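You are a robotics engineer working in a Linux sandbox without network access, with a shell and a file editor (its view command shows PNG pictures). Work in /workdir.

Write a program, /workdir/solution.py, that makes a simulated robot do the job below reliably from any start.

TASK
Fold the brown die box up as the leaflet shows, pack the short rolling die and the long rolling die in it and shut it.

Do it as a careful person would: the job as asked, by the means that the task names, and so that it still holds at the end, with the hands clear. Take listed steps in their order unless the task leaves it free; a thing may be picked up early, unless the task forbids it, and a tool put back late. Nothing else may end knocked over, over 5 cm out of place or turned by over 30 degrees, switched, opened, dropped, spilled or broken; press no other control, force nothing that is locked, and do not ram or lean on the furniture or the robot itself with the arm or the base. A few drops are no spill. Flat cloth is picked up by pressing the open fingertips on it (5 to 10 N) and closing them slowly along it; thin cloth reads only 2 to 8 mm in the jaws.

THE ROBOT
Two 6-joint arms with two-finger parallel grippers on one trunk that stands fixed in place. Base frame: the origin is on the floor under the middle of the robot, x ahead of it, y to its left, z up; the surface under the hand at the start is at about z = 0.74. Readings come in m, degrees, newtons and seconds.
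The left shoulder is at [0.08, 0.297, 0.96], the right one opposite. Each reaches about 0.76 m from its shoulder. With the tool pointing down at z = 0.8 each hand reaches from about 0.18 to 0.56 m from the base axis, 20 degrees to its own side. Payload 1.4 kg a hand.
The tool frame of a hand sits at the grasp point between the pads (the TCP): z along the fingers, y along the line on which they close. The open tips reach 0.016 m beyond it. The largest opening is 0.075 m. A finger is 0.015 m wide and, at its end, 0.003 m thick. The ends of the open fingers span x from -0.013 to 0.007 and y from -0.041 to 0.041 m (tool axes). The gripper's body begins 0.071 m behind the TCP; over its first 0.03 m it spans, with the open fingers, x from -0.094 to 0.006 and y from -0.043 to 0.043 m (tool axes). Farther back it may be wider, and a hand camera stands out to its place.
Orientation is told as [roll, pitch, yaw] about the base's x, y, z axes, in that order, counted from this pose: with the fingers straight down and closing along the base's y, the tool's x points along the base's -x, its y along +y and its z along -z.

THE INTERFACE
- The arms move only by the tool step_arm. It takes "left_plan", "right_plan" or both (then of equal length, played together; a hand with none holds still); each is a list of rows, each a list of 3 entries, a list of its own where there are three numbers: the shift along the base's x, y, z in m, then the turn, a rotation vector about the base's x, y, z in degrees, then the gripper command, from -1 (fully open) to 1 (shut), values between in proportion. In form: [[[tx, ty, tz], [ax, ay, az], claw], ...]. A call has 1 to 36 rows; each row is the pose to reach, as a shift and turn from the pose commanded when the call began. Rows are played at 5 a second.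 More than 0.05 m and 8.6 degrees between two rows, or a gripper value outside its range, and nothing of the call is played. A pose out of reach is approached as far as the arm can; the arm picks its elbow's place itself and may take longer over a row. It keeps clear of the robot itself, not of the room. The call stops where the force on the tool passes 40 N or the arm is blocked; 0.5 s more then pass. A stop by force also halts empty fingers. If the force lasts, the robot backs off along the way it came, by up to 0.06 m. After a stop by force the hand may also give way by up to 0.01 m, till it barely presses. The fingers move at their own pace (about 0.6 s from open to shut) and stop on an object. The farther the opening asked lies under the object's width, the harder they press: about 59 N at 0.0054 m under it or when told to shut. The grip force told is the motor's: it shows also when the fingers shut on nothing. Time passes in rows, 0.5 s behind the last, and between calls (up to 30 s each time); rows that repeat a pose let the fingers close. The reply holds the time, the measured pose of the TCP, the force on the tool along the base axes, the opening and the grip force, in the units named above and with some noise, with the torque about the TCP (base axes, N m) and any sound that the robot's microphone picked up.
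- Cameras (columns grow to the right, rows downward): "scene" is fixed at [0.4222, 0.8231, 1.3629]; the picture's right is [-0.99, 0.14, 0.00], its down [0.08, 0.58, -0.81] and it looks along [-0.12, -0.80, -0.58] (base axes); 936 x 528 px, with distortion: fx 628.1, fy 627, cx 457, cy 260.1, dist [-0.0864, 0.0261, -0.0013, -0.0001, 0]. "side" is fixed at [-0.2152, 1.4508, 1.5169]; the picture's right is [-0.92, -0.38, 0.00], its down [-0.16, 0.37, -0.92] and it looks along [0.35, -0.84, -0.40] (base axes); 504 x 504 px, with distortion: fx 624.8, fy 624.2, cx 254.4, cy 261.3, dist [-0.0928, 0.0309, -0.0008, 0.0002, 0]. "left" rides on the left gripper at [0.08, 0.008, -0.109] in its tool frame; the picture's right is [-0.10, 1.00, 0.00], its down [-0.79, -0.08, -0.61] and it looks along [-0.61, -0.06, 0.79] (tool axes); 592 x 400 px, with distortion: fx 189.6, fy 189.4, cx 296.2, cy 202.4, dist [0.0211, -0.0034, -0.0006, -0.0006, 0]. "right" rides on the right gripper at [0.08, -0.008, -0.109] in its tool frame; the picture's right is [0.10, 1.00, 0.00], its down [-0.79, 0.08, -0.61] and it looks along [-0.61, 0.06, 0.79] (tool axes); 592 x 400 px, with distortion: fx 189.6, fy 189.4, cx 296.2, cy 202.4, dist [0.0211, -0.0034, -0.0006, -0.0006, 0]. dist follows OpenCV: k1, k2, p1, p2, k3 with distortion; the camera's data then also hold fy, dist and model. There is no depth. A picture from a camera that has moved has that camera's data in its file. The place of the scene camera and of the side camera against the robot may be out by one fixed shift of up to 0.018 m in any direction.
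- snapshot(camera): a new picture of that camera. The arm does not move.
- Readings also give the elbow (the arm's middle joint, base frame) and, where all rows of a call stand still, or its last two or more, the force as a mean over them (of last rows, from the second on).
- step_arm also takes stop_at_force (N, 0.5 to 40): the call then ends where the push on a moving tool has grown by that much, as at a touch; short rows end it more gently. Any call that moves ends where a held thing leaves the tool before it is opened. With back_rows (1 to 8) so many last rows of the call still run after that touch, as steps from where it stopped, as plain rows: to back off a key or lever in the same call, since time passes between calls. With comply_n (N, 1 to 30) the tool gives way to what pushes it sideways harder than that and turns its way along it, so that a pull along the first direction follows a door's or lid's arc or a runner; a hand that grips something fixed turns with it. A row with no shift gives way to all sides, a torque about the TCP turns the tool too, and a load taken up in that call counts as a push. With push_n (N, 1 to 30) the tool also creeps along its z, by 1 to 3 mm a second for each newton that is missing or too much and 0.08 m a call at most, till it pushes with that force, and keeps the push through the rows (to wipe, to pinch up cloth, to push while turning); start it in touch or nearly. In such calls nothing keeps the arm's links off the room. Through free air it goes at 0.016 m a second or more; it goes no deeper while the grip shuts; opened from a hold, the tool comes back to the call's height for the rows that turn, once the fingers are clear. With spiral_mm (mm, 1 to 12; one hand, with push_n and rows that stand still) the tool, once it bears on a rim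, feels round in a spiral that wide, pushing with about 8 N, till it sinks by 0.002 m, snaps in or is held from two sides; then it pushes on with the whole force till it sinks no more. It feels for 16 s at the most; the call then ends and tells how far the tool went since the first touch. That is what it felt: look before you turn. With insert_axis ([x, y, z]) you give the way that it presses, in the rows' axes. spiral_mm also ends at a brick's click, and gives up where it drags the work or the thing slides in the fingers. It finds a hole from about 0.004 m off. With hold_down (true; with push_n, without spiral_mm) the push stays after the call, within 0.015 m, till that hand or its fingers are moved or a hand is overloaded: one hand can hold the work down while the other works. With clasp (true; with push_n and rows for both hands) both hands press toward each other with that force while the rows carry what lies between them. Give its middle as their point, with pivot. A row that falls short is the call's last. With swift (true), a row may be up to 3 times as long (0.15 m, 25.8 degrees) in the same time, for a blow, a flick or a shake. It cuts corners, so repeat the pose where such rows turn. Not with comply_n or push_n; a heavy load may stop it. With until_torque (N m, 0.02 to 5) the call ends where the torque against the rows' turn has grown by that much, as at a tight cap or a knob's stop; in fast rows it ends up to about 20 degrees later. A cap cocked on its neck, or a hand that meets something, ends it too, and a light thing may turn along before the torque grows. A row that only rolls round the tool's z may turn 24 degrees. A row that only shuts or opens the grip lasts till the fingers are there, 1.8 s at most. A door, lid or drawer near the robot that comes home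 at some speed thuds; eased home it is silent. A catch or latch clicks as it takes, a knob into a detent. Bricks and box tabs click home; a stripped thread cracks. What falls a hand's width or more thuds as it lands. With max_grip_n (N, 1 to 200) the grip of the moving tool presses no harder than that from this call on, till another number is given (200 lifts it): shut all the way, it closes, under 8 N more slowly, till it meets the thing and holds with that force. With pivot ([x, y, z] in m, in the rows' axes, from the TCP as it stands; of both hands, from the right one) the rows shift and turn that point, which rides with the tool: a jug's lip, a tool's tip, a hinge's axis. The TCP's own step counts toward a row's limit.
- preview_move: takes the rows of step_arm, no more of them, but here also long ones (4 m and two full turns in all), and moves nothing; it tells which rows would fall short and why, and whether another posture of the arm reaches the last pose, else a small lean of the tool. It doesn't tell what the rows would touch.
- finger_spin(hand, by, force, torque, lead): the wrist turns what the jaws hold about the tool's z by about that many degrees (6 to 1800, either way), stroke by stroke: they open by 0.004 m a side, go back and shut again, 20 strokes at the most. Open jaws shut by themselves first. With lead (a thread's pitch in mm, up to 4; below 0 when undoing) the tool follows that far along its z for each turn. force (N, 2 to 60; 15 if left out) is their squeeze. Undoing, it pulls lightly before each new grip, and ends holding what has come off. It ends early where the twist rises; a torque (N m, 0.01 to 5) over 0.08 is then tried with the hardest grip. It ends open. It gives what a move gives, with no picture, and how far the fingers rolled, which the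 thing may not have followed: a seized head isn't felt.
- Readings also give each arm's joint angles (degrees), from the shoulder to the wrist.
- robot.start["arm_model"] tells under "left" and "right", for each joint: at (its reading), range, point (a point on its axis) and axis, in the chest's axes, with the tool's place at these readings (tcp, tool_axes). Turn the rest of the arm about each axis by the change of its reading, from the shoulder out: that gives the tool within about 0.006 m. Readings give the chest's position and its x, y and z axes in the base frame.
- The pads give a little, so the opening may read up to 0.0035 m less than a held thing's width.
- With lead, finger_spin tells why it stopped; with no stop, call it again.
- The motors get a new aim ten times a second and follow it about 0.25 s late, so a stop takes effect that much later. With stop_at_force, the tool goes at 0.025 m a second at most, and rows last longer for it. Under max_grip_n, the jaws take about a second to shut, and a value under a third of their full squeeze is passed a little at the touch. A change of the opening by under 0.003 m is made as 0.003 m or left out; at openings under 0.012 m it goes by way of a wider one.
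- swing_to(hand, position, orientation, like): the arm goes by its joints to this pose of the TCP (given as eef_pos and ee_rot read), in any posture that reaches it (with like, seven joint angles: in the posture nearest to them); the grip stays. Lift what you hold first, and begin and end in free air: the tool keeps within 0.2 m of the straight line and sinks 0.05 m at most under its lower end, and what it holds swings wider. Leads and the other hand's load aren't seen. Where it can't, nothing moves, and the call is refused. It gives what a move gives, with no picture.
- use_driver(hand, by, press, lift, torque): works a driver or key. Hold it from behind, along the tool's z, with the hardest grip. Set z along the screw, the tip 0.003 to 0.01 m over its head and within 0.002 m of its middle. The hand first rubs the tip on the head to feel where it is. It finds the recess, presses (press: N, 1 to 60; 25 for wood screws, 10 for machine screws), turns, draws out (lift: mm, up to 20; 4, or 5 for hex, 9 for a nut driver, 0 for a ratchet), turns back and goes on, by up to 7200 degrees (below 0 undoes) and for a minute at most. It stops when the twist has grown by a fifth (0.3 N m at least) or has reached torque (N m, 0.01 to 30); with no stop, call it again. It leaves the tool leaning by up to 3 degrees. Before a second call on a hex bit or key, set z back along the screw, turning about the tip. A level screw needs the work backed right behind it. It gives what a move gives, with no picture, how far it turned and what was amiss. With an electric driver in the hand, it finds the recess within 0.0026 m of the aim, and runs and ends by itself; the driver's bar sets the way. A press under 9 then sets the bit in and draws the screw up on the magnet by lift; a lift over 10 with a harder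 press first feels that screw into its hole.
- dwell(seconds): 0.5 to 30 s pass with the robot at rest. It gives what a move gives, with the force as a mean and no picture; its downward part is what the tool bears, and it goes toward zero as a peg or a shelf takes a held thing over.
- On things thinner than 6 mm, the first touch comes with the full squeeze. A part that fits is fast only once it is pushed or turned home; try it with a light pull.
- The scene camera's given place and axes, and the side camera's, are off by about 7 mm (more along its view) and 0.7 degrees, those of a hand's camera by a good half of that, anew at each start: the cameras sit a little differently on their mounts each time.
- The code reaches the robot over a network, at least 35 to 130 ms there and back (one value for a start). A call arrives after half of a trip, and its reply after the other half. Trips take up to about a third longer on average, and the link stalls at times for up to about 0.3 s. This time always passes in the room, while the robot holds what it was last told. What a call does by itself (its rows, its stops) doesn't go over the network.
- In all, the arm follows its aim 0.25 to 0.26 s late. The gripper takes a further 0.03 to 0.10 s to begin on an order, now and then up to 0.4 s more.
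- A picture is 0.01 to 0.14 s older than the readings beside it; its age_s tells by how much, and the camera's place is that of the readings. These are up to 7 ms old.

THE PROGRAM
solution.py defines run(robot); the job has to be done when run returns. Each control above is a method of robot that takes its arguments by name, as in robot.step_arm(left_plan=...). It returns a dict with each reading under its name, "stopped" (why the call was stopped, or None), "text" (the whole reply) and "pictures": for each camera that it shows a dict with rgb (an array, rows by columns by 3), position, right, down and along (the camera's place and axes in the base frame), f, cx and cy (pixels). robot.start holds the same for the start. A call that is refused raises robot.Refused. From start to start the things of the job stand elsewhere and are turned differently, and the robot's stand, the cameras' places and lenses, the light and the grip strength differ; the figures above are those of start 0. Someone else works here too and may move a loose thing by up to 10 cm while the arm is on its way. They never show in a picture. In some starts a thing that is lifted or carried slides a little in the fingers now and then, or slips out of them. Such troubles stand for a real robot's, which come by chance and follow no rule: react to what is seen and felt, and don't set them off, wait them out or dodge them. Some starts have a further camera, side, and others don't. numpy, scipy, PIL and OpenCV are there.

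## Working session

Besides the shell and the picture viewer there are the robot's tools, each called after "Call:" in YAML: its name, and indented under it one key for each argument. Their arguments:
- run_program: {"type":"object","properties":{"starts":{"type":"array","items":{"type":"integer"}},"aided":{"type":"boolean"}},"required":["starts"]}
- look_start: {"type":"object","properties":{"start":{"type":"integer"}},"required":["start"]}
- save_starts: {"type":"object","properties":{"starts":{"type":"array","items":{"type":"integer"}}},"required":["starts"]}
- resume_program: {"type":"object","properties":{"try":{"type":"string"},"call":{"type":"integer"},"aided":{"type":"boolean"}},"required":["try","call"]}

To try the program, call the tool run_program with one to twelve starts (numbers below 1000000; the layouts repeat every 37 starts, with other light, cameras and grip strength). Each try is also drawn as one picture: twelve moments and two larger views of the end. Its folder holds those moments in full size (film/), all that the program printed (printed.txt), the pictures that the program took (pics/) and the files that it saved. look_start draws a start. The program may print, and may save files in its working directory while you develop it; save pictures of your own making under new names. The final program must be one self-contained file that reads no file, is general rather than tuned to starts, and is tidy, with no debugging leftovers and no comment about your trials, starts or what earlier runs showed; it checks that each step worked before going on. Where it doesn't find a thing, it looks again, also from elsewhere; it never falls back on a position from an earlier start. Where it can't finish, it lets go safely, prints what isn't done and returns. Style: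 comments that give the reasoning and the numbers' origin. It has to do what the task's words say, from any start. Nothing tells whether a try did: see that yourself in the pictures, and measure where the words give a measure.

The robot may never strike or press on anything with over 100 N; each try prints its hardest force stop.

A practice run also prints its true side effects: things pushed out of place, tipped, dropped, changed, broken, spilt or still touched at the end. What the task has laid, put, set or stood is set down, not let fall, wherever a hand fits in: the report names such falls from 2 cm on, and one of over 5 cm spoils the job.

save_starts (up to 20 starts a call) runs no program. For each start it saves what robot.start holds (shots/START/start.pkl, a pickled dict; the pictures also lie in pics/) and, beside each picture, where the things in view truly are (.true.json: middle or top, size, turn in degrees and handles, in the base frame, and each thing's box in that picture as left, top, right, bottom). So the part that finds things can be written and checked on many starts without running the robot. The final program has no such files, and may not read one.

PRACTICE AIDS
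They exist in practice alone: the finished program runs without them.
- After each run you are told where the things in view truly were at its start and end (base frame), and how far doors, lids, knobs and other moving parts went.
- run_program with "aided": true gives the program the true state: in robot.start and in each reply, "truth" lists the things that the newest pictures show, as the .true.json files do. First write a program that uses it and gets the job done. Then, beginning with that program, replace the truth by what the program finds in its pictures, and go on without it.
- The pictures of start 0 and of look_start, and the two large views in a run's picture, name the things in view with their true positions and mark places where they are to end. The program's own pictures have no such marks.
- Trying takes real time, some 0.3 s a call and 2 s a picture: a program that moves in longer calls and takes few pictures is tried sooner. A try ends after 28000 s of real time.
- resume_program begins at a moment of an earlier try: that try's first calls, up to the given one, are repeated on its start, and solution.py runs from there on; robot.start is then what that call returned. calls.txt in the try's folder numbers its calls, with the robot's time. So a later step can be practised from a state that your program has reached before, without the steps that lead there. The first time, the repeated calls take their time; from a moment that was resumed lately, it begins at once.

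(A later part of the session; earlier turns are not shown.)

```bash
cd /workdir && cat src/80_job.py
```

```text
# --------------------------------------------------------- packing, shutting

class Job(Folding):

    def stands_at(self, goal):
        return apart(self.box.frame, goal) < 40 and abs(wrap(goal.yaw - self.box.state["yaw"])) < 10

    def stand(self, goal):
        """Leave the open box standing there."""
        if self.holder is not None or not self.stands_at(goal):
            self.withdraw(*[self.left] * (self.holder is None))
            self.clamp_front()
            self.carry(goal)
            self.release()

    def pack(self, index):
        """Lay a die in the box, along the front wall: the short one at the back, the long one at the front,
        with room for the fingers beside them and for the wings and the flap to come in."""
        die, (u, v) = self.dies[index], ((22, -15), (-19, -12))[index]
        if self.contains(die):
            return
        # A die that slips must not fall far or onto the sloping lid. So it travels low, to the front wall or,
        # with the lid turned out of the left hand's way, to the far side.
        stand, gate = (STANDS["right wing"], (40, -165)) if die.state["y"] > 0 else (BENCH, (-125, v))
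        self.stand(stand)
        arm, lean = self.pick(die)
        if lean < 0:
            # Over the box the wrist cannot lean that way.
            self.put_aside(die, arm, lean)
            arm, lean = self.pick(die)

        def at(u, v, height):
            # The die weighs about 2.5 N.
            aim = self.box.frame.aim((u, v, height), rpy(0, -lean, -90))
            return arm.raised(aim, 0)._replace(force=vec(0, 0, 2.5 * (height > 10)))

        clearance = distance_from(cells(self.box.solids()))
        low = min(clearance(row.p) for row in arm.route(at(*gate, 35), 35)) > 55
        self.travel((arm, at(*gate, 35 if low else 90)), height=35 if low else self.overhead())
        self.check_grip(arm, Die.WIDTH + 0.5)
        self.approach(lambda: [(arm, at(u, v, 85))], height=85)
        self.check_grip(arm, Die.WIDTH + 0.5)
        self.move((arm, at(u, v, 65), at(u, v, 16)), step=8)
        self.lay(arm, at(u, v, CARD + 6))
        laid = die.at(self.box.frame.sub(u, v, 90))
        self.travel((arm, arm.raised(self.box.frame.aim((0, -30, 100), rpy(0, 0, -90), OPEN), 0)), height=75)
        picture = self.eyes.take(arm)
        steel = 1 - picture.spread_out(picture.card, CARD + Die.HEIGHT)[cells(laid.solids()) > 0].mean()
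        expect(steel > 0.4, "the die is not seen in the box")
        die.state = laid.state

    @staticmethod
    def along_lid(back, lid, r):
        """A point of the lid that far from its hinge."""
        return vec(0, HALF_U, CARD / 2) + WALL * spoke(1, back) + r * spoke(1, back + lid)

    def on_lid(self, back, lid, push=0.0, off=0.0, ahead=0.0):
        """Shut fingertips on the lid's outside, a little beyond its middle."""
        angle = back + lid
        return self.bench.aim(self.along_lid(back, lid, 62) + (3.5 + off) * spoke(1, angle - 90),
                              rpy(-np.interp(angle, [35, 90, 145, 180], [62, 55, 52, 42])),
                              force=push * spoke(1, angle + 90) + ahead * spoke(1, angle))

    def lid_to(self, lid, most, ahead):
        """A move for `strive`. The push ahead keeps the back wall upright."""
        return self.left, self.on_lid(89.5, lid, ahead=ahead), self.bench.R @ spoke(1, 180 + lid), 2, most

    def tuck_flap(self):
        """The left hand brings the lid down; the right one first backs the box, then tucks the flap in."""
        pusher, helper, bench, on_lid = self.left, self.right, self.bench, self.on_lid

        def on_flap(flap, off=0.0, down=0.0):
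            """Shut fingertips against the flap's tip, with the lid at 55 degrees."""
            point = self.along_lid(90, 55, 102.8) + 44 * spoke(1, 145 + flap) - vec(0, 5 + off, 10)
            return bench.aim(point, rpy(np.interp(flap, [70, 110], [0, 15])), force=(0, 0, -down))

        def backing(off=0.0, push=0.0):
            return bench.aim((0, -HALF_U - 4.5 - off, 44), rpy(35), force=(0, push, 0))

        back, lid, flap = self.angle("back"), self.angle("lid"), self.angle("flap")
        near = on_lid(back, lid, off=12)
        self.travel((helper, backing(15)), height=90)
        self.travel((pusher, near._replace(p=near.p + bench.R @ vec(0, 70, 0))), height=120)
        self.move((pusher, near), (helper, backing()), step=10)
        self.move((pusher, on_lid(back, lid), on_lid(back + 8, lid + 5, 2), on_lid(72, lid + 12, 2.3)), step=6)
        self.move((pusher, on_lid(82, lid + 15, 2.4), on_lid(88, 35, 2.6, 1)), (helper, backing(0, 1)), step=6)
        self.move((pusher, on_lid(89, 45, 2.6, 1)), step=6)
        # At 55 degrees the wings are inside the sides and the flap's tip is still above the front wall.
        expect(self.strive(self.lid_to(55, 8, 1))[0] < 5, "a wing catches on the box's side")
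        self.wait(3)
        before = on_flap(flap, 15)
        below = backing()._replace(p=before.p + bench.R @ vec(0, -10, -15))
        self.move((helper, backing(10), below, before, on_flap(flap)), step=10)
        for angle in 75, 90, 102, 112:
            tuck = on_flap(angle, down=np.interp(angle, [75, 100], [2, 0]))
            self.strive(self.lid_to(55, 12, 3), (helper, tuck, bench.R[:, 1], 2, 9))
        for angle in 62, 68, 73:
            short = self.strive(self.lid_to(angle, 20, 3))[0]
        expect(short < 5, "the flap catches on the front wall")
        loose = up(helper.aim, 0)
        self.move((helper, *[loose._replace(p=loose.p + bench.R @ step) for step in (vec(0, -15, 3), vec(0, -70, 30))]),
                  (pusher, on_lid(90, 74, 4, ahead=1)), step=8)

    def shut(self):
        arm, bent = self.left, [("back", "lid"), "flap"]

        def view():
            return [(self.right, self.box.frame.aim((-90, 0, 110), rpy(20, 0, -90), OPEN))]

        self.withdraw(arm)
        self.approach(view, bent=bent)
        if self.angle("back") + self.angle("lid") < 120 and not self.stands_at(BENCH):
            self.stand(BENCH)
            self.approach(view, bent=bent)
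        # Without the flap in the box, the back wall and the lid spring much further open than this.
        if self.angle("back") + self.angle("lid") < 155:
            self.tuck_flap()
        else:
            self.withdraw(self.right)
            self.travel((arm, self.on_lid(90, 74, off=20)), height=120)
        for angle in 82, 90:
            self.strive(self.lid_to(angle, 14, 0))
        self.wait(12)
        self.move((arm, self.on_lid(90, 90), self.on_lid(90, 90, off=90)), step=8)
        self.wait(8)
        self.note({"back": 89, "lid": 90, "flap": 89})
        # A gaping lid hardly shows from above, so it is looked at from the front and from behind.
        self.approach(lambda: [(each, each.lookout) for each in self.arms], height=150, bent=bent)
        expect(self.angle("back") + self.angle("lid") > 172, "the lid does not stay shut")

    def steps(self):
        return [("find the blank and the dies", self.take_stock),
                ("move the short die aside", partial(self.clear_away, 0)),
                ("move the long die aside", partial(self.clear_away, 1)),
                ("lay the blank straight", self.straighten),
                ("fold up the first side", partial(self.fold_side, self.left)),
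                ("fold up the second side", partial(self.fold_side, self.right)),
                ("fold in the far front ear", partial(self.fold_ear, self.right, 1)),
                ("fold in the near front ear", partial(self.fold_ear, self.right, -1)),
                ("lift the inner wall", self.prise_front),
                ("raise and lock the front wall", self.raise_front),
                ("fold in the far back ear", partial(self.fold_ear, self.left, 1)),
                ("fold in the near back ear", partial(self.fold_ear, self.left, -1)),
                ("raise the back wall", self.raise_back),
                ("fold the left wing", partial(self.fold_wing, "left")),
                ("fold the right wing", partial(self.fold_wing, "right")),
                ("fold the flap", self.fold_flap),
                ("stand the lid up", self.raise_back),
                ("pack the short die", partial(self.pack, 0)),
                ("pack the long die", partial(self.pack, 1)),
                ("shut the lid", self.shut),
                ("clear the hands", partial(self.withdraw, *self.arms))]

    def work(self, steps):
        """Each step gets four tries; gives the steps that are left undone."""
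        for i, (what, step) in enumerate(steps):
            for _ in range(4):
                try:
                    step()
                    if any(arm.lost for arm in self.arms):
                        self.back_off()
                    break
                except Trouble as trouble:
                    print("Could not %s: %s." % (what, trouble))
                    self.back_off()
            else:
                return [what for what, _ in steps[i:]]
        return []


def run(robot):
    job = Job(robot)
    undone = job.work(job.steps())
    print("Not done: " + ", ".join(undone) + "." if undone else "The box is folded, packed and shut.")
```

```bash
cd /workdir && cat src/50_bench.py src/60_prepare.py
```

```text
# ------------------------------------------------------- looking and holding

# Where both hands reach all round the box: its lid points to the left, its front wall to the right hand.
BENCH = Frame(390, 0, 90)
ASTRAY = 25     # so far the box may be from where it was thought to be without a new approach


def spoke(side, angle):
    """The way that a panel points if it lay flat toward this side and is raised by the angle."""
    return vec(0, side * cos(angle), sin(angle))


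class Handling(Robot):
    """Keeps track of the box, and holds and carries it."""

    def __init__(self, link):
        super().__init__(link)
        self.box = None
        self.holder = None      # the arm that keeps the box in place
        self.load = None        # the arm that carries a die, and the aim at which it took it

    @property
    def bench(self):
        """The box's frame, turned by quarter turns so that x points ahead and y to the left."""
        frame = self.box.frame
        return frame.sub(0, 0, -90 * round(frame.yaw / 90))

    def angle(self, crease):
        return self.box.state[crease]

    def note(self, changes):
        self.box = self.box.but(changes)

    def look(self, *arms, bent=()):
        """Bring the box's place and the creases in `bent` up to date; gives how far the place was off.
        If it is not clear from where the hands are, the free ones go where they see all of it."""
        off = self.locate(arms, bent, loose=self.holder is None)
        if off is None:
            places = [(arm, arm.aim) for arm in self.arms if arm is not self.holder]
            self.travel(*[(arm, arm.lookout._replace(gap=aim.gap)) for arm, aim in places], height=self.overhead())
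            off = self.locate([arm for arm, _ in places], bent, loose=True)
            expect(off is not None, "the box is not seen clearly")
            if off < ASTRAY:
                self.travel(*places, height=self.overhead())
        return off

    def locate(self, arms, bent, loose):
        """One look; gives None if it is unclear. Creases that hang on each other are given together, as a tuple."""
        pictures = [self.eyes.take(arm) for arm in (*arms, None)]
        groups, before = [(group,) if isinstance(group, str) else group for group in bent], self.box.frame
        free = {"x": 6, "y": 6, "yaw": 2, **{name: 10 for group in groups for name in group}}

        def score(box):
            return sum(picture.score(box) for picture in pictures)

        def refine(box, reaches=(12, 8, 5, 3, 2, 2)):
            own = [copy.copy(picture) for picture in pictures]
            return fit(own, box, {**{name: 1.5 for name in box.state}, **free}, (1.5, 0.25), reaches), own

        # Fitting edges only finds what is within some 10 mm. Anything further off has to show in the areas,
        # by more cells than blur and shade account for. The guess that then explains the most edges wins.
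        guesses = [self.box]
        for reach, turns in [(130, np.arange(-45, 46, 5)), (25, np.arange(-4, 5, 2))] * loose:
            trial = search(pictures, guesses[-1], guesses[-1].state["yaw"] + turns, reach)
            guesses += [trial] * (score(trial) > 1.06 * score(guesses[-1]))
        for group in groups:
            trial = max((guesses[-1].but(dict(zip(group, angles)))
                         for angles in itertools.product(range(0, 111, 10), repeat=len(group))), key=score)
            guesses += [trial] * (score(trial) > score(guesses[-1]) + 60)
        fits = [refine(self.box, (5, 3, 2, 2)), *map(refine, guesses)]
        result, corrected = max((pair for pair in fits if pair[0].points >= fits[0][0].points),
                                key=lambda pair: pair[0].points - 2 * pair[0].strays)
        if result.points < 80 or result.strays > 0.4 * result.points:
            return None
        self.note({name: result.thing.state[name] for name in free})
        for picture, true in zip(pictures[:-1], corrected):
            picture.arm.nudge = displacement((picture.p, picture.C), (true.p, true.C))[:3]
            picture.arm.renew()
        return apart(self.box.frame, before) + 2 * abs(wrap(self.box.state["yaw"] - before.yaw))

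    def approach(self, goals, height=90, bent=()):
        """Bring hands near the box and look; if it is no longer where it was, follow it.
        goals: a function that gives (arm, aim) pairs for the box as it then stands."""
        for _ in range(3):
            moves = goals()
            self.travel(*moves, height=height)
            if self.look(*[arm for arm, _ in moves], bent=bent) < ASTRAY:
                return
        raise Trouble("the box does not stay in its place")

    def overhead(self):
        """A height at which the fingertips pass over the box, or over the dies if it is flat."""
        return max(90, np.vstack(self.box.solids())[:, 2].max() - TABLE + 40) if self.box else 200

    def withdraw(self, *arms):
        away = [(arm, arm.rest) for arm in arms if apart(arm.aim, arm.rest) > 20]
        if away:
            self.travel(*away, height=self.overhead())

    def pressing(self, x, y, R, force=20):
        """Shut fingertips on the card. 20 N give it 7 N of friction on the table; much more would bend a leaning
        wrist so far that the robot takes the arm for blocked."""
        return self.bench.aim((x, y, CARD), R, force=(0, 0, -force))

    def press(self, arm, aim):
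        self.move((arm, up(aim, max(10, arm.aim.p[2] - aim.p[2])), up(aim, 10), up(aim, 0), aim), step=12)
        self.holder = arm

    def release(self):
        """The hand that holds the box lets go and rises clear of the walls."""
        arm, self.holder = self.holder, None
        if arm is not None and arm.gap < 1:
            self.move((arm, up(arm.aim, 0), up(arm.aim, 8), drawn(arm.aim, 100)), step=15)
        elif arm is not None:
            loose = up(arm.aim, 0)._replace(gap=30)
            self.move((arm, up(arm.aim, 0), loose, loose, up(drawn(loose, 50), 10)), step=10)

    def clamp(self, arm, *aims, thick=CARD, step=12):
        """Go through the aims and shut the fingers on card at the last. The pads give about 1 mm."""
        shut = aims[-1]._replace(gap=0)
        self.move((arm, *aims, shut, shut), step=step)
        self.check_grip(arm, thick)

    @staticmethod
    def check_grip(arm, thick=CARD):
        expect(thick - 2.2 < arm.gap < thick + 2, "the %s hand holds %.1f mm, not %.0f" % (arm.name, arm.gap, thick))

    def clamp_side(self, arm):
        """Take the side that ends up far from the robot, leaning the tool the way that the arm reaches."""
        def at(depth):
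            return self.box.grip("right side", (10 * arm.side, -HALF_V - WALL + depth, 0),
                                 90 + 25 * arm.side, -arm.side, 40)

        self.approach(lambda: [(arm, arm.raised(up(at(26), 72), 0))])
        self.clamp(arm, up(at(26), 45), at(26))
        self.holder = arm

    def clamp_front(self):
        """The right hand takes the locked front wall, which is stiff enough to steer the whole box by."""
        def at(depth):
            return self.box.grip("front", (-HALF_U - WALL + depth, 5, 3.4), -18, 1, 35)

        if self.holder is not self.right:
            self.approach(lambda: [(self.right, at(-35))], height=self.overhead())
            self.clamp(self.right, at(-20), at(32), thick=9.8, step=10)
            self.move((self.right, self.right.aim._replace(force=vec(0, 0, -6))))
            self.release()
            self.holder = self.right
            self.withdraw(self.left)

    def carry(self, goal):
        """The hand that has the box clamped takes it there, just off the table."""
        arm, start, gap = self.holder, self.box.frame, self.holder.gap
        if apart(start, goal) < 8 and abs(wrap(goal.yaw - start.yaw)) < 3:
            return
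        self.move((arm, *[up(start.ride(arm.aim, frame), 2) for frame in start.toward(goal, 12)],
                   start.ride(arm.aim, goal)), step=12)
        self.box = self.box.at(goal)
        expect(abs(arm.gap - gap) < 1.2, "the box has slipped from the fingers")

    def lay(self, arm, aim):
        """Set down the die in this hand. A hard grip springs wide open, so it is eased first."""
        loose = aim._replace(gap=Die.WIDTH + 5)
        self.move((arm, up(aim, 6), aim), step=8)
        self.move((arm, aim), max_grip_n=6)
        self.move((arm, loose, loose, up(loose, 20), up(loose, 70)), step=8)
        self.move((arm, arm.aim), max_grip_n=200)
        self.load = None

    def back_off(self):
        """Let go of everything and bring the hands to rest, from wherever a failed step has left them."""
        def free(arm):
            if self.load and self.load[0] is arm and abs(arm.gap - Die.WIDTH) < 5:
                self.travel((arm, up(self.load[1], 30)), height=self.overhead())
                self.lay(*self.load)
            elif arm is self.holder:
                self.release()
            else:
                loose = up(arm.aim, 0)._replace(gap=min(arm.gap + 20, OPEN) if arm.gap > 1 else 0)
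                self.move((arm, loose, loose), step=12)
                if arm.inverse(drawn(loose, 50)) is not None:
                    self.move((arm, drawn(loose, 50)), step=12)

        def rise(arm):
            self.travel((arm, arm.raised(arm.aim, self.overhead())), height=self.overhead())

        def rest(arm):
            if arm.lost:
                self.regain(arm)
            self.withdraw(arm)
            self.move((arm, arm.aim), max_grip_n=200)

        for arm in sorted(self.arms, key=lambda arm: arm is self.holder):
            for part in free, rise, rest:
                try:
                    part(arm)
                except Trouble as trouble:
                    print("While backing off:", trouble)
        self.holder = self.load = None
# ------------------------------------------------------------ making ready

# Views of the flat blank for each hand: from its middle ahead and to the hand's own side, height, roll, pitch, yaw.
# They turn every joint well each way; the second lot lies near the poses in which the hands will fold.
FIRST_VIEWS = (-20, 40, 150, -15, -10, 20), (0, 0, 120, 0, -30, -75), (20, 20, 130, 15, 0, -25)
SECOND_VIEWS = ((0, 90, 110, -30, 0, 0), (-40, 20, 110, 10, -15, -100), (-80, -30, 130, 0, -35, -45),
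                (20, 40, 100, 25, 0, 0))
# Where the box stands for each fold: in the hand's reach, clear of the other arm, the trunk and the leaflet.
STANDS = {"right front ear": Frame(380, 20, 72), "left front ear": BENCH,
          "right back ear": Frame(403, 0, 104), "left back ear": Frame(403, 0, 104), "back": Frame(390, 0, 95),
          "left wing": Frame(455, 0, 102), "right wing": Frame(410, 10, 138), "flap": Frame(390, 0, 100)}


class Preparing(Handling):
    """Finds the things, calibrates, clears the bench and lays the blank straight."""

    def __init__(self, link):
        super().__init__(link)
        self.dies = []          # the short one first
        self.free = None        # the cells in which the table is known to be bare
        self.place = None       # where the blank is to lie while its sides are folded

    def find_blank(self):
        """Gives the pictures that it took."""
        self.withdraw(*self.arms)
        pictures = [self.eyes.take(arm) for arm in (*self.arms, None)]
        self.box = search(pictures, Box(420, 50, 0), np.arange(0, 360, 6), 300)
        expect(max(picture.score(self.box) / (picture.stencil(self.box).sum() + 1) for picture in pictures) > 0.45,
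               "the blank is not seen")
        return pictures

    def survey(self, views):
        """Calibrate on the blank where it lies; gives the pictures, with their cameras' corrected poses."""
        eyes, known = self.eyes, len(self.eyes.sightings)
        pictures = self.find_blank()
        blank, middle, first = self.box, self.box.frame.world((40, 0, 0)), pictures[-1]
        eyes.places.append(vec(*(blank.state[name] for name in ("x", "y", "yaw"))))
        for arm in self.arms:
            k = arm.side
            for ahead, aside, height, roll, pitch, yaw in views:
                # Not so far that the hand could meet what stands behind the blank, and nearer if out of reach.
                wanted = vec(min(middle[0] + ahead, 440), k * max(k * middle[1] + aside, -60), height)
                aims = [ROOM.aim(point, rpy(k * roll, pitch, k * yaw), OPEN)
                        for point in np.linspace(wanted, vec(330, 200 * k, height), 11)]
                aim = next((aim for aim in aims if arm.suits(aim, 8)), None)
                if aim is not None:
                    self.travel((arm, aim))
                    pictures.append(eyes.take(arm))
            self.withdraw(arm)
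        pictures.append(eyes.take())
        before, after = (search([picture], blank, blank.state["yaw"] + np.arange(-30, 31, 2), 130).frame
                         for picture in (first, pictures[-1]))
        expect(apart(before, after) < 7 and abs(before.yaw - after.yaw) < 3, "the blank has been moved")
        seen = [picture.arm for picture in pictures[3:] if eyes.sight(picture, blank)]
        if min(map(seen.count, self.arms)) < 2:
            del eyes.sightings[known:]
            raise Trouble("the hands' cameras do not see the blank clearly")
        self.box = eyes.calibrate()
        for picture in pictures:
            picture.place(eyes.pose(picture.arm, picture.q))
        return pictures

    def take_stock(self):
        """Find the blank, the dies and the bare table, and choose where to work."""
        pictures = self.survey(FIRST_VIEWS)
        for more in self.sweep():
            pictures += more
            found = [die for picture in pictures for die in picture.dies() if self.within_bounds(die)]
            # A die counts once it shows at the same place in two pictures.
            groups = [[other for other in found if apart(other.frame, die.frame) < 25] for die in found]
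            groups.sort(key=len)
            groups = groups[-1:] + [group for group in groups if apart(group[0].frame, groups[-1][0].frame) > 55][-1:]
            if len(groups) == 2 and len(groups[1]) > 1:
                break
        expect(len(groups) == 2, "two dies are not seen")
        # Seen aslant, a die looks longer than it is.
        self.dies = sorted((min(group, key=Die.length) for group in groups), key=Die.length)
        # The leaflet shows boxes too, so only green counts as bare, and what the blank and the dies cover.
        bare = np.max([picture.spread_out(picture.table) > 0.5 for picture in pictures], axis=0).astype(np.uint8)
        bare |= cv2.dilate(cells(solid for thing in (self.box, *self.dies) for solid in thing.solids()), disc(20))
        self.free = cv2.morphologyEx(bare, cv2.MORPH_CLOSE, disc(15))
        self.place = self.choose_place()

    @staticmethod
    def within_bounds(die):
        return 150 < die.state["x"] < 750 and abs(die.state["y"]) < 640

    def sweep(self):
        """Yields more and more pictures of the table, from other places each time."""
        yield []
        for x, y, yaw in (360, 150, -30), (380, 400, 20), (280, 250, 80):
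            for arm in self.arms:
                self.travel((arm, ROOM.aim((x, y * arm.side, 200), rpy(0, -10, yaw * arm.side), OPEN)), height=200)
                picture = self.eyes.take(arm)
                self.withdraw(arm)
                yield [picture]

    def choose_place(self):
        """The lid points ahead or at the robot, so that each side lies under one hand. The blank keeps off what
        stands on the table, and may hang over the near edge as long as its middle is borne."""
        def cost(place):
            blank = self.box.at(place)
            standing = cv2.dilate(cells(blank.solids()), disc(25)) & (GRID[..., 0] > 480)
            borne = cells([place.world([(u, v, 0) for u in (-HALF_U, HALF_U) for v in (-150, 150)])])
            return (((standing | borne) > self.free).sum() + apart(place, Frame(395, 40, 0))
                    + 10 * max(0, abs(wrap(place.yaw - self.box.state["yaw"])) - 90))

        return min((Frame(x, y, yaw) for x in (380, 395, 410) for y in (40, 60, 80) for yaw in (0, 180)), key=cost)

    @staticmethod
    def over(frame, lean):
        """The aim to take or leave a die. The tool leans only about the line on which the fingers close."""
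        return frame.aim((0, 0, 6), rpy(0, -lean), OPEN)

    @staticmethod
    def reaches(arm, aim):
        return arm.suits(aim) and arm.suits(up(aim, 70))

    def grasp(self, arm, frame):
        """The most upright aim that takes a die across its width, and its lean; None if there is none in reach."""
        out = heading(frame.p - arm.base)
        turns = sorted((frame, frame.sub(0, 0, 180)), key=lambda turned: abs(wrap(turned.yaw - out)))
        return next(((self.over(turned, lean), lean) for lean in (0, 10, -10, 20, -20, 30, -30, 40) for turned in turns
                     if self.reaches(arm, self.over(turned, lean))), None)

    def follow(self, die, arm):
        """Find the die again, by this hand's camera if it can; gives how far it is from where it was."""
        def looks():
            yield [self.eyes.take(arm)]
            self.withdraw(arm)
            yield [self.eyes.take(camera) for camera in (*self.arms, None)]
            yield from self.sweep()

        for pictures in looks():
            found = [seen for picture in pictures for seen in picture.dies() if self.within_bounds(seen)
                     and all(other is die or apart(seen.frame, other.frame) > 25 for other in self.dies)]
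            if found:
                seen, before = min(found, key=lambda seen: apart(seen.frame, die.frame)), die.frame
                die.state = die.at(seen.frame).state
                return apart(seen.frame, before) + abs(wrap(2 * (seen.state["yaw"] - before.yaw))) / 2
        raise Trouble("a die is not seen")

    def contains(self, die):
        return self.angle("front") > 80 and (abs(self.box.frame.local(die.frame.p)[:2]) < (HALF_U, HALF_V)).all()

    def pick(self, die):
        """Look at the die from close by, take it and lift it; gives the arm and the tool's lean."""
        def plan():
            """Where no grasp is in reach, the aim is a fingertip on the die's top, to draw it nearer."""
            arm = self.left if die.state["y"] > 0 else self.right
            touch = ROOM.aim((*die.frame.p[:2], Die.HEIGHT), rpy(0, -40, heading(die.frame.p - arm.base)), OPEN)
            return arm, *(self.grasp(arm, die.frame) or (touch, None))

        def hover(height):
            goal = arm.raised(up(aim, height), 0)
            self.travel((arm, goal), height=self.overhead() if apart(arm.aim, goal) > 100 else height)

        for _ in range(6):
            arm, aim, lean = plan()
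            self.withdraw(self.other(arm))
            hover(60)
            off = self.follow(die, arm)
            expect(not self.contains(die), "the die has got into the box")
            if off > 20 or plan()[0] is not arm:
                continue
            arm, aim, lean = plan()
            hover(40)
            if lean is not None:
                self.clamp(arm, aim, thick=Die.WIDTH + 0.5)
                self.load = arm, arm.aim
                self.move((arm, up(arm.aim, 30)), step=10)
                self.check_grip(arm, Die.WIDTH + 0.5)
                return arm, lean
            # A fingertip grips steel better than the table does.
            way, touch = rot("z", heading(arm.base - aim.p))[:, 0], aim._replace(gap=0)
            pull = touch._replace(p=touch.p + 80 * way, force=4 * way - vec(0, 0, 8))
            self.move((arm, up(touch, 30), touch, touch._replace(force=vec(0, 0, -8)), pull._replace(p=touch.p), pull,
                       up(pull, 0), up(pull, 50)), step=8)
            die.state = die.at(Frame(*pull.p[:2], die.state["yaw"])).state
        raise Trouble("a die cannot be taken")

    def sweeping(self):
        """A function that tells how near the blank, or a hand that works on it, will yet come to a point."""
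        frames = self.box.frame.toward(self.place, 8) + self.place.toward(BENCH, 10) + list(STANDS.values())
        # The hands come down to the table ahead of the front wall and behind the flap.
        hands = BENCH.world([(u, v, 0) for u in (-270, 360) for v in (-100, 90)])
        return distance_from(cells([hands] + [solid for frame in frames for solid in self.box.at(frame).solids()]))

    def clear_away(self, index):
        die = self.dies[index]
        if self.sweeping()(die.frame.p) < 55:
            self.put_aside(die, *self.pick(die))

    def put_aside(self, die, arm, lean):
        """Lay the die that this hand holds on bare table, out of the way and in easy reach."""
        clearance, room = self.sweeping(), distance_from((self.free == 0) | cells(self.box.solids()))
        other = next(other for other in self.dies if other is not die)

        def merit(spot):
            # A die's corners lie 42 mm from its middle, and the gripper's body juts out 94 mm ahead of it.
            margin = min(clearance(spot.p) - 60, 2 * (room(spot.p) - 60), room(spot.p + vec(70, 0, 0)) - 50,
                         apart(spot, other.frame) - 110, 10)
            return margin - 0.03 * apart(spot, Frame(340, 420 * arm.side, 0))

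        spots = sorted((Frame(x, y * arm.side, 0) for x in range(260, 561, 20) for y in range(100, 601, 20)), key=merit)
        spot = next(spot for spot in spots[::-1] if all(self.reaches(arm, self.over(spot, a)) for a in (0, lean)))
        aim = self.over(spot, lean)._replace(gap=0)
        self.travel((arm, up(aim, 25)), height=35)
        self.check_grip(arm, Die.WIDTH + 0.5)
        self.lay(arm, aim)
        die.state = die.at(spot).state

    def straighten(self):
        """Drag the blank to its place with a fingertip of each hand, and calibrate there."""
        for _ in range(4):
            self.withdraw(*self.arms)
            self.look(*self.arms)
            start, swing = self.box.frame, wrap(self.place.yaw - self.box.state["yaw"])
            if apart(start, self.place) < 25 and abs(swing) < 12:
                self.survey(SECOND_VIEWS)
                return
            # The arms' give takes up about 8 degrees of the turn.
            goal, rows = self.place.sub(0, 0, np.clip(swing, -8, 8)), {}
            for arm in self.arms:
                # Half way through the turn the fingertips are abreast; near the trunk they keep to the far part
                # of the card. Card slides on the table at 0.45 of the push.
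                spot = rot("z", -start.yaw - swing / 2) @ vec(np.clip(370 - start.p[0], 0, 55), 90 * arm.side, CARD)
                points = np.array([frame.world(spot) for frame in start.toward(goal, 12)])
                rows[arm] = [arm.raised(Aim(p, rpy(-10 * arm.side), 0, None), 0)._replace(
                    force=8 * (0.45 * way / np.linalg.norm(way) - vec(0, 0, 1)))
                    for p, way in zip(points, np.gradient(points, axis=0))]
            self.travel(*[(arm, arm.raised(up(aims[0], 40), 0)) for arm, aims in rows.items()])
            down = vec(0, 0, -8)
            self.move(*[(arm, up(aims[0], 0), aims[0]._replace(force=down), *aims, aims[-1]._replace(force=down),
                         up(aims[-1], 0), up(aims[-1], 40)) for arm, aims in rows.items()], step=8)
            self.box = self.box.at(self.place)
        raise Trouble("the blank does not follow the fingertips")
```

```bash
cd /workdir && cat src/70_fold.py
```

```text
# ------------------------------------------------------------------- folding

# A crease springs back to about 0.6 of the angle that it is held at, and takes some 2.5 s to set. So a panel
# that is to stand at 90 degrees is folded to about 150 and held there. A wall's crease resists with 0.2 N m.

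class Folding(Preparing):
    """The leaflet's steps. Most are worked in the bench's y-z plane, where `spoke` gives a panel's way."""

    def prise(self, arm, hold, name, foot, length, end):
        """Get a flat panel off the table from this arm's side while the other hand presses at `hold()`. Its crease
        lies `foot` from the middle of the base; it is lifted to the angle `end` and comes to rest at about 20."""
        k, holder, r = arm.side, self.other(arm), length - 1

        def edge(angle, r, inward=0.0, lift=0.0, gap=32):
            """The outer finger's pad against the cut edge."""
            return self.bench.aim(vec(0, k * foot, 0) + r * spoke(k, angle), rpy(-12 * k), gap, k,
                                  lift * spoke(k, angle + 90) - inward * spoke(k, angle))

        self.approach(lambda: [(holder, up(hold(), 80)), (arm, up(edge(0, r + 40, gap=OPEN), 80))], bent=[name])
        self.press(holder, hold())
        held = holder.aim
        # The holding hand takes up what friction on the table may not.
        braced = held._replace(force=held.force + self.bench.R @ vec(0, 4.5 * k, 0))
        for _ in range(4):
            if self.angle(name) > 12:
                return
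            # No finger gets under card that lies flat. But a pad that is pressed against the edge with 10 N lifts
            # it by friction. The tip first feels for the table, so that it meets the edge at its full height.
            # If the edge slips off, it stays raised a little, and that gives the next go a better hold.
            self.move((arm, up(edge(0, r + 13), 20)))
            self.move((arm, edge(0, r + 12), edge(0, r + 12, 1, -4), edge(0, r, 3.5, -3), edge(0, r, 10, -2)),
                      (holder, braced), step=4)
            self.move((arm, *[edge(a, r, np.interp(a, [25, 52], [10, 5.3]), min(4, 0.21 * a))
                              for a in np.linspace(0, end, 14)[1:]]), step=8)
            self.wait(4)
            self.move((arm, edge(34, r, 2), up(edge(0, r + 13), 30), up(edge(0, r + 17, gap=0), 33)),
                      (holder, held), step=6)
            self.note({name: 22})
            self.look(arm, bent=[name])
        expect(self.angle(name) > 12, "the card does not come off the table")

    def fold_side(self, arm):
        """A side stops at 142 degrees, where its ears meet the front and back walls, and springs back to 83."""
        k, name = arm.side, SIDES[int(arm.side * cos(self.box.state["yaw"]) < 0)]

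        def behind(angle, share=0.0, r=43):
            """Shut fingertips on the outer face, with a share of the 3.5 N that bend the crease from there."""
            point = vec(0, k * (HALF_V + 4 * sin(angle)), CARD / 2 - 2 * cos(angle)) + r * spoke(k, angle)
            return self.bench.aim(point, rpy(-k * np.interp(angle, [30, 90], [40, 25])),
                                  force=3.5 * share * spoke(k, angle + 90))

        self.prise(arm, lambda: self.pressing(0, -30 * k, rpy(25 * k)), name, HALF_V, WALL, 45)
        low = min(self.angle(name) / 3, 8)
        self.move((arm, up(behind(low, r=68), 25)))
        self.move((arm, behind(low, r=66), behind(low + 1), *[behind(a, (a - 8) / 32) for a in range(16, 41, 8)],
                   *[behind(a, 1) for a in range(46, 149, 6)]), step=6)
        self.wait(8)
        self.move((arm, *[behind(a, np.interp(a, [89, 148], [0, 0.85])) for a in np.linspace(143, 67, 8)],
                   up(behind(59, r=63), 40)), step=8)
        self.note({name: 83})
        self.release()
        self.look(*self.arms, bent=[name])
        expect(self.angle(name) > 72, "it springs back to %.0f degrees" % self.angle(name))

    def swivel(self, goal):
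        """Take the tray by one of its sides to where its front wall lies under the right hand."""
        for _ in range(3):
            swing = wrap(goal.yaw - self.box.state["yaw"])
            if apart(self.box.frame, goal) < 20 and abs(swing) < 8:
                return
            arm = self.right if abs(self.box.state["yaw"] % 360 - 180) > 80 else self.left
            self.release()
            self.withdraw(self.other(arm))
            self.clamp_side(arm)
            self.carry(goal)
            self.release()
            self.look(arm)
        raise Trouble("the tray does not get to its stand")

    def hold_tray(self):
        """The left hand presses the tray down, leaning out of the right wrist's way."""
        def hold(y):
            return self.pressing(-5, y, rpy(-30, -8, 20), 18)

        if self.holder is None:
            self.approach(lambda: [(self.left, up(hold(60), 110))])
            self.move((self.left, up(hold(35), 70)))
            self.press(self.left, hold(35))

    def fold_ear(self, arm, far):
        """The right hand folds the front ears, the left one the back ears; far is 1 for the far one, else -1.
        One finger sweeps the ear round its upright crease. It starts low, with its tip leading, or it would tip
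        the side over and jam the ear on the wall below. Toward the end the other finger backs the side."""
        k, side = arm.side, "right" if far > 0 else "left"
        name = side + (" front ear" if arm is self.right else " back ear")

        def view():
            return [(arm, self.bench.aim((0, 90 * k, 120), rpy(0, -30, -90 * k), OPEN))]

        def at(angle, push=0.0, above=0):
            along, outward = vec(-far * sin(angle), k * cos(angle), 0), vec(far * cos(angle), k * sin(angle), 0)
            r, height, tilt = (np.interp(angle, [40, 70], ends) for ends in ((42, 36), (18, 28), (9, 0)))
            point = r * along + 1.5 * outward + vec(far * np.interp(angle, [70, 110], [6, 0]), 5.4 * k, height + above)
            return foot.aim(point, rot("y", far * tilt) @ rpy(0, -40, -90 * k),
                            np.interp(angle, [40, 70, 95, 125], [0, 50, 50, 1.5 - far * point[0]]), -k * far,
                            -push * outward * vec(np.interp(angle, [95, 125], [1, 0]), 1, 0))

        if arm is self.right:
            self.swivel(STANDS[name])
            self.withdraw(*[arm] * (self.holder is None))
            self.hold_tray()
        else:
            self.clamp_front()
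            self.carry(STANDS[name])
        self.approach(view, bent=[name])
        if self.angle(name) > 72:
            return
        foot = self.bench.at((far * HALF_V, k * WALL, CARD / 2), rot("y", far * (90 - self.angle(side + " side"))))
        self.travel((arm, at(-25, above=60)), height=75)
        self.move((arm, at(-25), *[at(a, np.interp(a, [0, 20, 90], [0, 3, 2])) for a in np.linspace(-15, 152, 24)]),
                  step=6)
        self.wait(6)
        self.move((arm, *[at(a) for a in np.linspace(142, 70, 8)], *[up(drawn(at(70), 8), h) for h in (0, 45)]), step=8)
        self.note({name: 86})
        self.approach(view, bent=[name])
        expect(self.angle(name) > 72, "the %s stands at only %.0f degrees" % (name, self.angle(name)))

    def prise_front(self):
        """The left hand holds the front wall down from between the ears, so that it is the inner wall that rises."""
        self.swivel(BENCH)
        self.withdraw(self.right)
        self.release()
        self.prise(self.right, lambda: self.pressing(0, -HALF_U - 18, rpy(0, -43, -90), 15),
                   "top", HALF_U + WALL, 56, 52)
        self.release()

    def on_front(self, front, curl, r):
        """A point of the card that far beyond the front wall's top crease, for these angles of wall and crease."""
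        return vec(-5, -HALF_U, CARD / 2) + WALL * spoke(-1, front) + r * spoke(-1, front + curl)

    def outer_pad(self, point, tilt, gap, force=(0, 0, 0)):
        return self.bench.aim(point, rpy(tilt), gap, -1, force)

    def curl_front(self):
        """Break in the crease at the top of the front wall; once the wall stands, a push on a straight inner wall
        would only bend both over. The next crease, 7 mm further on, may be the weaker one, so the fingers splint it:
        their tips reach 4 mm across it."""
        arm, seen = self.right, (self.angle("front"), self.angle("top"))

        def point(front, curl, r):
            """The hand comes from the robot's side, where nothing stands."""
            return self.on_front(front, curl, r) - vec(0.5 * r, 0, 0)

        def below(front, curl, r):
            """The open fingers astride the card, the outer one 10 mm from it."""
            return self.outer_pad(point(front, curl, r) + 10 * spoke(-1, front + curl - 90),
                                  90 - max(front + curl, 36), np.interp(r, [0, 40], [20, 45]))

        def at(front, curl, r=2.5, lift=0.0, gap=0):
            """A lift comes with a push toward the wall's foot, so that the tray does not tip."""
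            return self.bench.aim(point(front, curl, r), rpy(90 - front - curl), gap,
                                  force=lift * spoke(-1, front + 90) - max(lift, 0) / 2 * spoke(-1, front))

        def lift(curls, r):
            """Held at 53 degrees, the wall comes to rest at 30, well off the table."""
            self.move((arm, *[at(*angles, r, 4) for angles in np.linspace((8, curls[0]), (53, curls[1]), 7)]), step=6)
            self.wait(5)
            self.check_grip(arm)
            self.move((arm, at(42, curls[1], r, 1), at(31, curls[1], r), at(31, curls[1], r, gap=24)), step=8)
            self.note({"front": 31, "top": curls[1]})

        # The pads would stick if they had to slide in under the card, so it is first lifted by its end.
        self.move((arm, below(*seen, 75)))
        self.clamp(arm, below(*seen, 40), at(seen[0] + 4, max(seen[1], 32 - seen[0]), 33, 1, 8), step=6)
        lift((30, 7), 33)
        self.move((arm, at(31, 7, 6, gap=24)), step=6)
        self.strive((arm, at(31, 7, gap=24), -self.bench.R @ spoke(-1, 38), -4, 4))
        self.clamp(arm, arm.aim)
        self.move((arm, *[at(np.interp(a, [30, 90], [31, 0]), a, lift=np.interp(a, [30, 90], [0, -6]))
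                          for a in np.linspace(20, 116, 15)]), step=6)
        self.wait(7)
        self.move((arm, at(0, 95, lift=-2), at(0, 70)), step=6)
        lift((68, 60), 2.5)
        self.move((arm, below(31, 64, 25)), step=8)

    def roll_front(self):
        """Raise the front wall against the ears, and roll the inner wall over them."""
        arm, foot = self.right, self.on_front(0, 0, -WALL)

        def behind(angle, r, tilt, gap, push=0.0):
            """The outer finger behind the wall; the inner wall stays between the fingers."""
            return self.outer_pad(foot + r * spoke(-1, angle) + 2 * spoke(-1, angle - 90), tilt, gap,
                                  push * spoke(-1, angle + 90))

        def roll(curl):
            """The inner finger comes over the inner wall's edge and draws it down, bending the two creases above
            it by so much together; the first takes most of that. The outer finger stays well below the wall's top."""
            point = (self.on_front(89, min(0.85 * curl, 90), 6.8) + CARD / 2 * spoke(-1, curl)
                     + np.interp(curl, [45, 100], [32, 39]) * spoke(-1, 89 + curl))
            width = point[1] + HALF_U + 2
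            tilt = max(0, heading((width, point[2] - np.interp(curl, [80, 105], [38, 28]))))
            force = 0, np.interp(curl, [60, 100], [2.5, 1.5]), -np.interp(curl, [55, 70, 90, 120, 140], [0, 5, 8, 8, 5])
            return self.bench.aim(point, rpy(tilt), width / cos(tilt), 1, force)

        if self.angle("front") < 41:
            # The fingers open late, so as to pass over the ears.
            entry, low, gaps = [behind(39, 75, 20, 50), behind(15, 75, 40, 45)], 16, [40, 73]
        else:
            # The wall has been up before, and has sprung back half way.
            entry, low, gaps = [behind(48, 80, 25, 73), behind(33, 70, 40, 73)], 35, [73, 73]
        sweep = [behind(a, 44, np.interp(a, [60, 87], [40, 56]), np.interp(a, [20, 50], gaps),
                        np.interp(a - low, [4, 29], [0, 4])) for a in np.linspace(low, 87, 12)]
        self.move((arm, *entry, *sweep), step=6)
        self.note({"front": 51, "top": 52, "inner": 0})
        self.move((arm, *[roll(curl) for curl in np.linspace(42, 111, 13)]), step=5)
        self.note({"inner": 30})
        # The sides lean outward a little, so the ears' corners stand above the wall. If the inner wall gets to lie
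        # on them, friction holds them there until it slopes by some 30 degrees, which takes up to 25 N.
        if arm.where().p[2] > arm.aim.p[2] + 5:
            expect(self.strive((arm, arm.aim, vec(0, 0, -1), 0, 19), tries=5)[0] < 6, "the inner wall jams on the ears")
        self.move((arm, *[roll(curl) for curl in np.linspace(117, 140, 5)]), step=5)
        self.note({"top": 56, "inner": 60})

    def lock_front(self):
        """Pinch the inner wall's tabs into their slots."""
        arm, foot = self.right, self.on_front(0, 0, -WALL)

        def pinch(height, gap, lift=0.0, push=0.0):
            return self.outer_pad(foot + vec(0, -2, height), 0, gap, (0, push, lift))

        def ease():
            """Without a limit, a hard grip would spring wide open."""
            self.move((arm, *[up(arm.aim, 0)._replace(gap=15)] * 2), max_grip_n=8)

        # The tabs come over their slots when the wall is pinched near its foot and not pressed down.
        self.move((arm, pinch(14.5, 34, -4, 1.5), pinch(8.5, 24, -6), pinch(3.5, 22, -9), pinch(5.5, 22),
                   pinch(6.5, 14, 1), pinch(6.5, 0, 1), pinch(6.5, 0, 1)), step=4)
        self.wait(1)
        self.check_grip(arm, 3 * CARD)
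        ease()
        for grip in 10, 7, 12, 7, 10, 14, 7, 10:
            if self.locked():
                break
            self.move((arm, pinch(30, 16)), step=6)
            self.move((arm, *[pinch(30, 0)] * 5), max_grip_n=grip)
            # Under a light grip the pads slide down the wall, and the inner one drags the tabs home. They fit their
            # slots only with the three plies just touching, and a grip often comes out much harder than its limit.
            if arm.grip < 30 and arm.gap < 3 * CARD + 2 and not self.locked():
                self.move((arm, pinch(30, 0, -14), pinch(6.5, 0, -21)), step=3)
                self.move((arm, pinch(6.5, 0)), step=6)
            ease()
        self.move((arm, arm.aim._replace(gap=30), pinch(78, 30)), step=8, max_grip_n=200)

    def locked(self):
        """Each of the two tabs clicks as it goes home, and nothing else does."""
        return self.heard.count("click") >= 2

    def raise_front(self):
        if not self.locked():
            self.swivel(BENCH)
            self.approach(lambda: [(self.right, self.outer_pad(vec(-5, -HALF_U - 110, 112), 20, OPEN))], height=110,
                          bent=[("front", "top")] + ["inner"] * (self.angle("front") > 41))
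            self.hold_tray()
            if self.angle("front") < 20 or self.angle("top") + self.angle("inner") < 45:
                self.curl_front()
            self.roll_front()
            self.lock_front()
        expect(self.locked(), "the tabs have not clicked home")
        self.note({"front": 90, "top": 84, "inner": 96, "left front ear": 90, "right front ear": 90,
                   "left side": 89, "right side": 89})

    def behind_back(self, angle, r, push=0.0, tilt=56):
        """Shut fingertips on the outside of the back wall, or of what hangs on it."""
        point = vec(-5, HALF_U, CARD / 2) + r * spoke(1, angle) + 3 * spoke(1, angle - 90)
        return self.bench.aim(point, rpy(-tilt), force=push * spoke(1, angle + 90))

    def raise_back(self):
        """The back wall stands up against its ears, and springs half way back. Only a push near its foot
        bends its own crease rather than the lid's."""
        arm, at = self.left, self.behind_back
        self.clamp_front()
        self.carry(STANDS["back"])
        self.approach(lambda: [(arm, up(at(3, 235), 60))], height=self.overhead(), bent=[("back", "lid")])
        # The right hand tips the box, so that a finger gets under.
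        level = self.right.aim
        tipped = swung(level, self.bench.world((0, -58, 0)), 7 * self.bench.R[:, 0])
        self.move((self.right, tipped), (arm, at(3, 225)), step=6)
        if self.angle("back") + self.angle("lid") + self.angle("flap") < 35:
            # The fingertips lift the flap over the gripper's body and go down again to the wall, whichever of the
            # two creases has given.
            self.move((arm, at(3, 178), at(14, 175, 1), at(30, 175, 1, 62), at(45, 160, 1.3, 72), at(61, 118, 1.7, 72),
                       at(52, 89, 1, 70), at(36, 68, 0, 63), at(24, 50)), step=12)
        else:
            self.move((arm, at(8, 110), at(12, 62), at(24, 50)), step=10)
        self.move((arm, at(35, 47, 3), at(45, 45, 4), *[at(a, 45, 5) for a in (55, 65, 75, 82, 88)]),
                  (self.right, level, level._replace(force=level.force + 3 * self.bench.R[:, 1])), step=6)
        self.wait(7)
        self.move((arm, at(75, 45, 3), at(55, 45), at(30, 60), at(20, 120), at(25, 230)), (self.right, level), step=14)
        self.note({"back": 45, "lid": 25})
        self.approach(lambda: [(arm, arm.lookout)], bent=[("back", "lid")])
        expect(self.angle("back") > 32, "the back wall stands at only %.0f degrees" % self.angle("back"))

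    def fold_wing(self, side):
        """The left hand clamps the wing from the flap's end and rolls it over."""
        arm, k, name = self.left, SIDE[side], side + " wing"

        def at(angle, gap=0, out=0, low=0.0, w=0):
            """`low` straightens the lid, so that the wrist can roll far enough."""
            box = self.box.but({name: angle, "back": np.interp(low, [0, 1], [self.angle("back"), 42]),
                                "lid": np.interp(low, [0, 1], [self.angle("lid"), 6])})
            return drawn(box.grip(name, (174, 97 * k, w), 180 + 20 * k, k, gap), out)

        self.clamp_front()
        self.carry(STANDS[name])
        self.approach(lambda: [(arm, at(32, 55, 55, w=-10))], height=200, bent=[("back", "lid"), name])
        start = max(32, self.angle(name))
        self.move((arm, at(start, 55, 55, w=-10), at(start, 55, w=-10)), step=12)
        self.clamp(arm, at(start))
        # At 154 degrees the finger is wedged between wing and lid. A wing has to end at 87 or more to get
        # past the box's side, so it is given the time to set fully.
        self.move((arm, *[at(a, low=(a - start) / 50) for a in np.linspace(start + 8, 154, 11)]), step=10)
        self.wait(13)
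        self.check_grip(arm)
        self.move((arm, *[at(a, low=1) for a in np.linspace(144, 92, 5)], at(92, 30, low=1), at(92, 30, 70, 1)),
                  step=10)
        self.note({name: 90, "back": 40, "lid": 12})
        self.look(arm, bent=[("back", "lid"), name])
        expect(self.angle(name) > 78, "the %s stands at only %.0f degrees" % (name, self.angle(name)))

    def fold_flap(self):
        """The left hand clamps the flap by its end. To roll it over, the wrist needs the lid brought low."""
        arm = self.left

        def at(back, lid, flap, gap=0, out=0):
            return self.box.but({"back": back, "lid": lid, "flap": flap}).grip("flap", (232 + out, 0, 0), 180, -1, gap)

        def angles():
            return self.angle("back"), self.angle("lid"), self.angle("flap")

        self.clamp_front()
        self.carry(STANDS["flap"])
        self.approach(lambda: [(arm, at(*angles(), OPEN, 60))], height=220, bent=[("back", "lid"), "flap"])
        back, lid, flap = angles()
        self.clamp(arm, at(back, lid, flap, 40, 60), at(back, lid, flap, 40))
        self.move((arm, *[at(np.interp(t, [0, 0.77], [back, 2]), np.interp(t, [0, 0.77], [lid, 12]),
                             flap + t * (110 - flap)) for t in np.linspace(0.1, 1, 10)]), step=10)
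        self.wait(5)
        self.check_grip(arm)
        self.move((arm, at(16, 16, 64), at(16, 16, 64, 30), at(16, 16, 64, 30, 50)), step=10)
        self.note({"back": 16, "lid": 16, "flap": 64})
        self.look(arm, bent=[("back", "lid"), "flap"])
        expect(self.angle("flap") > 48, "the flap stands at only %.0f degrees" % self.angle("flap"))
```

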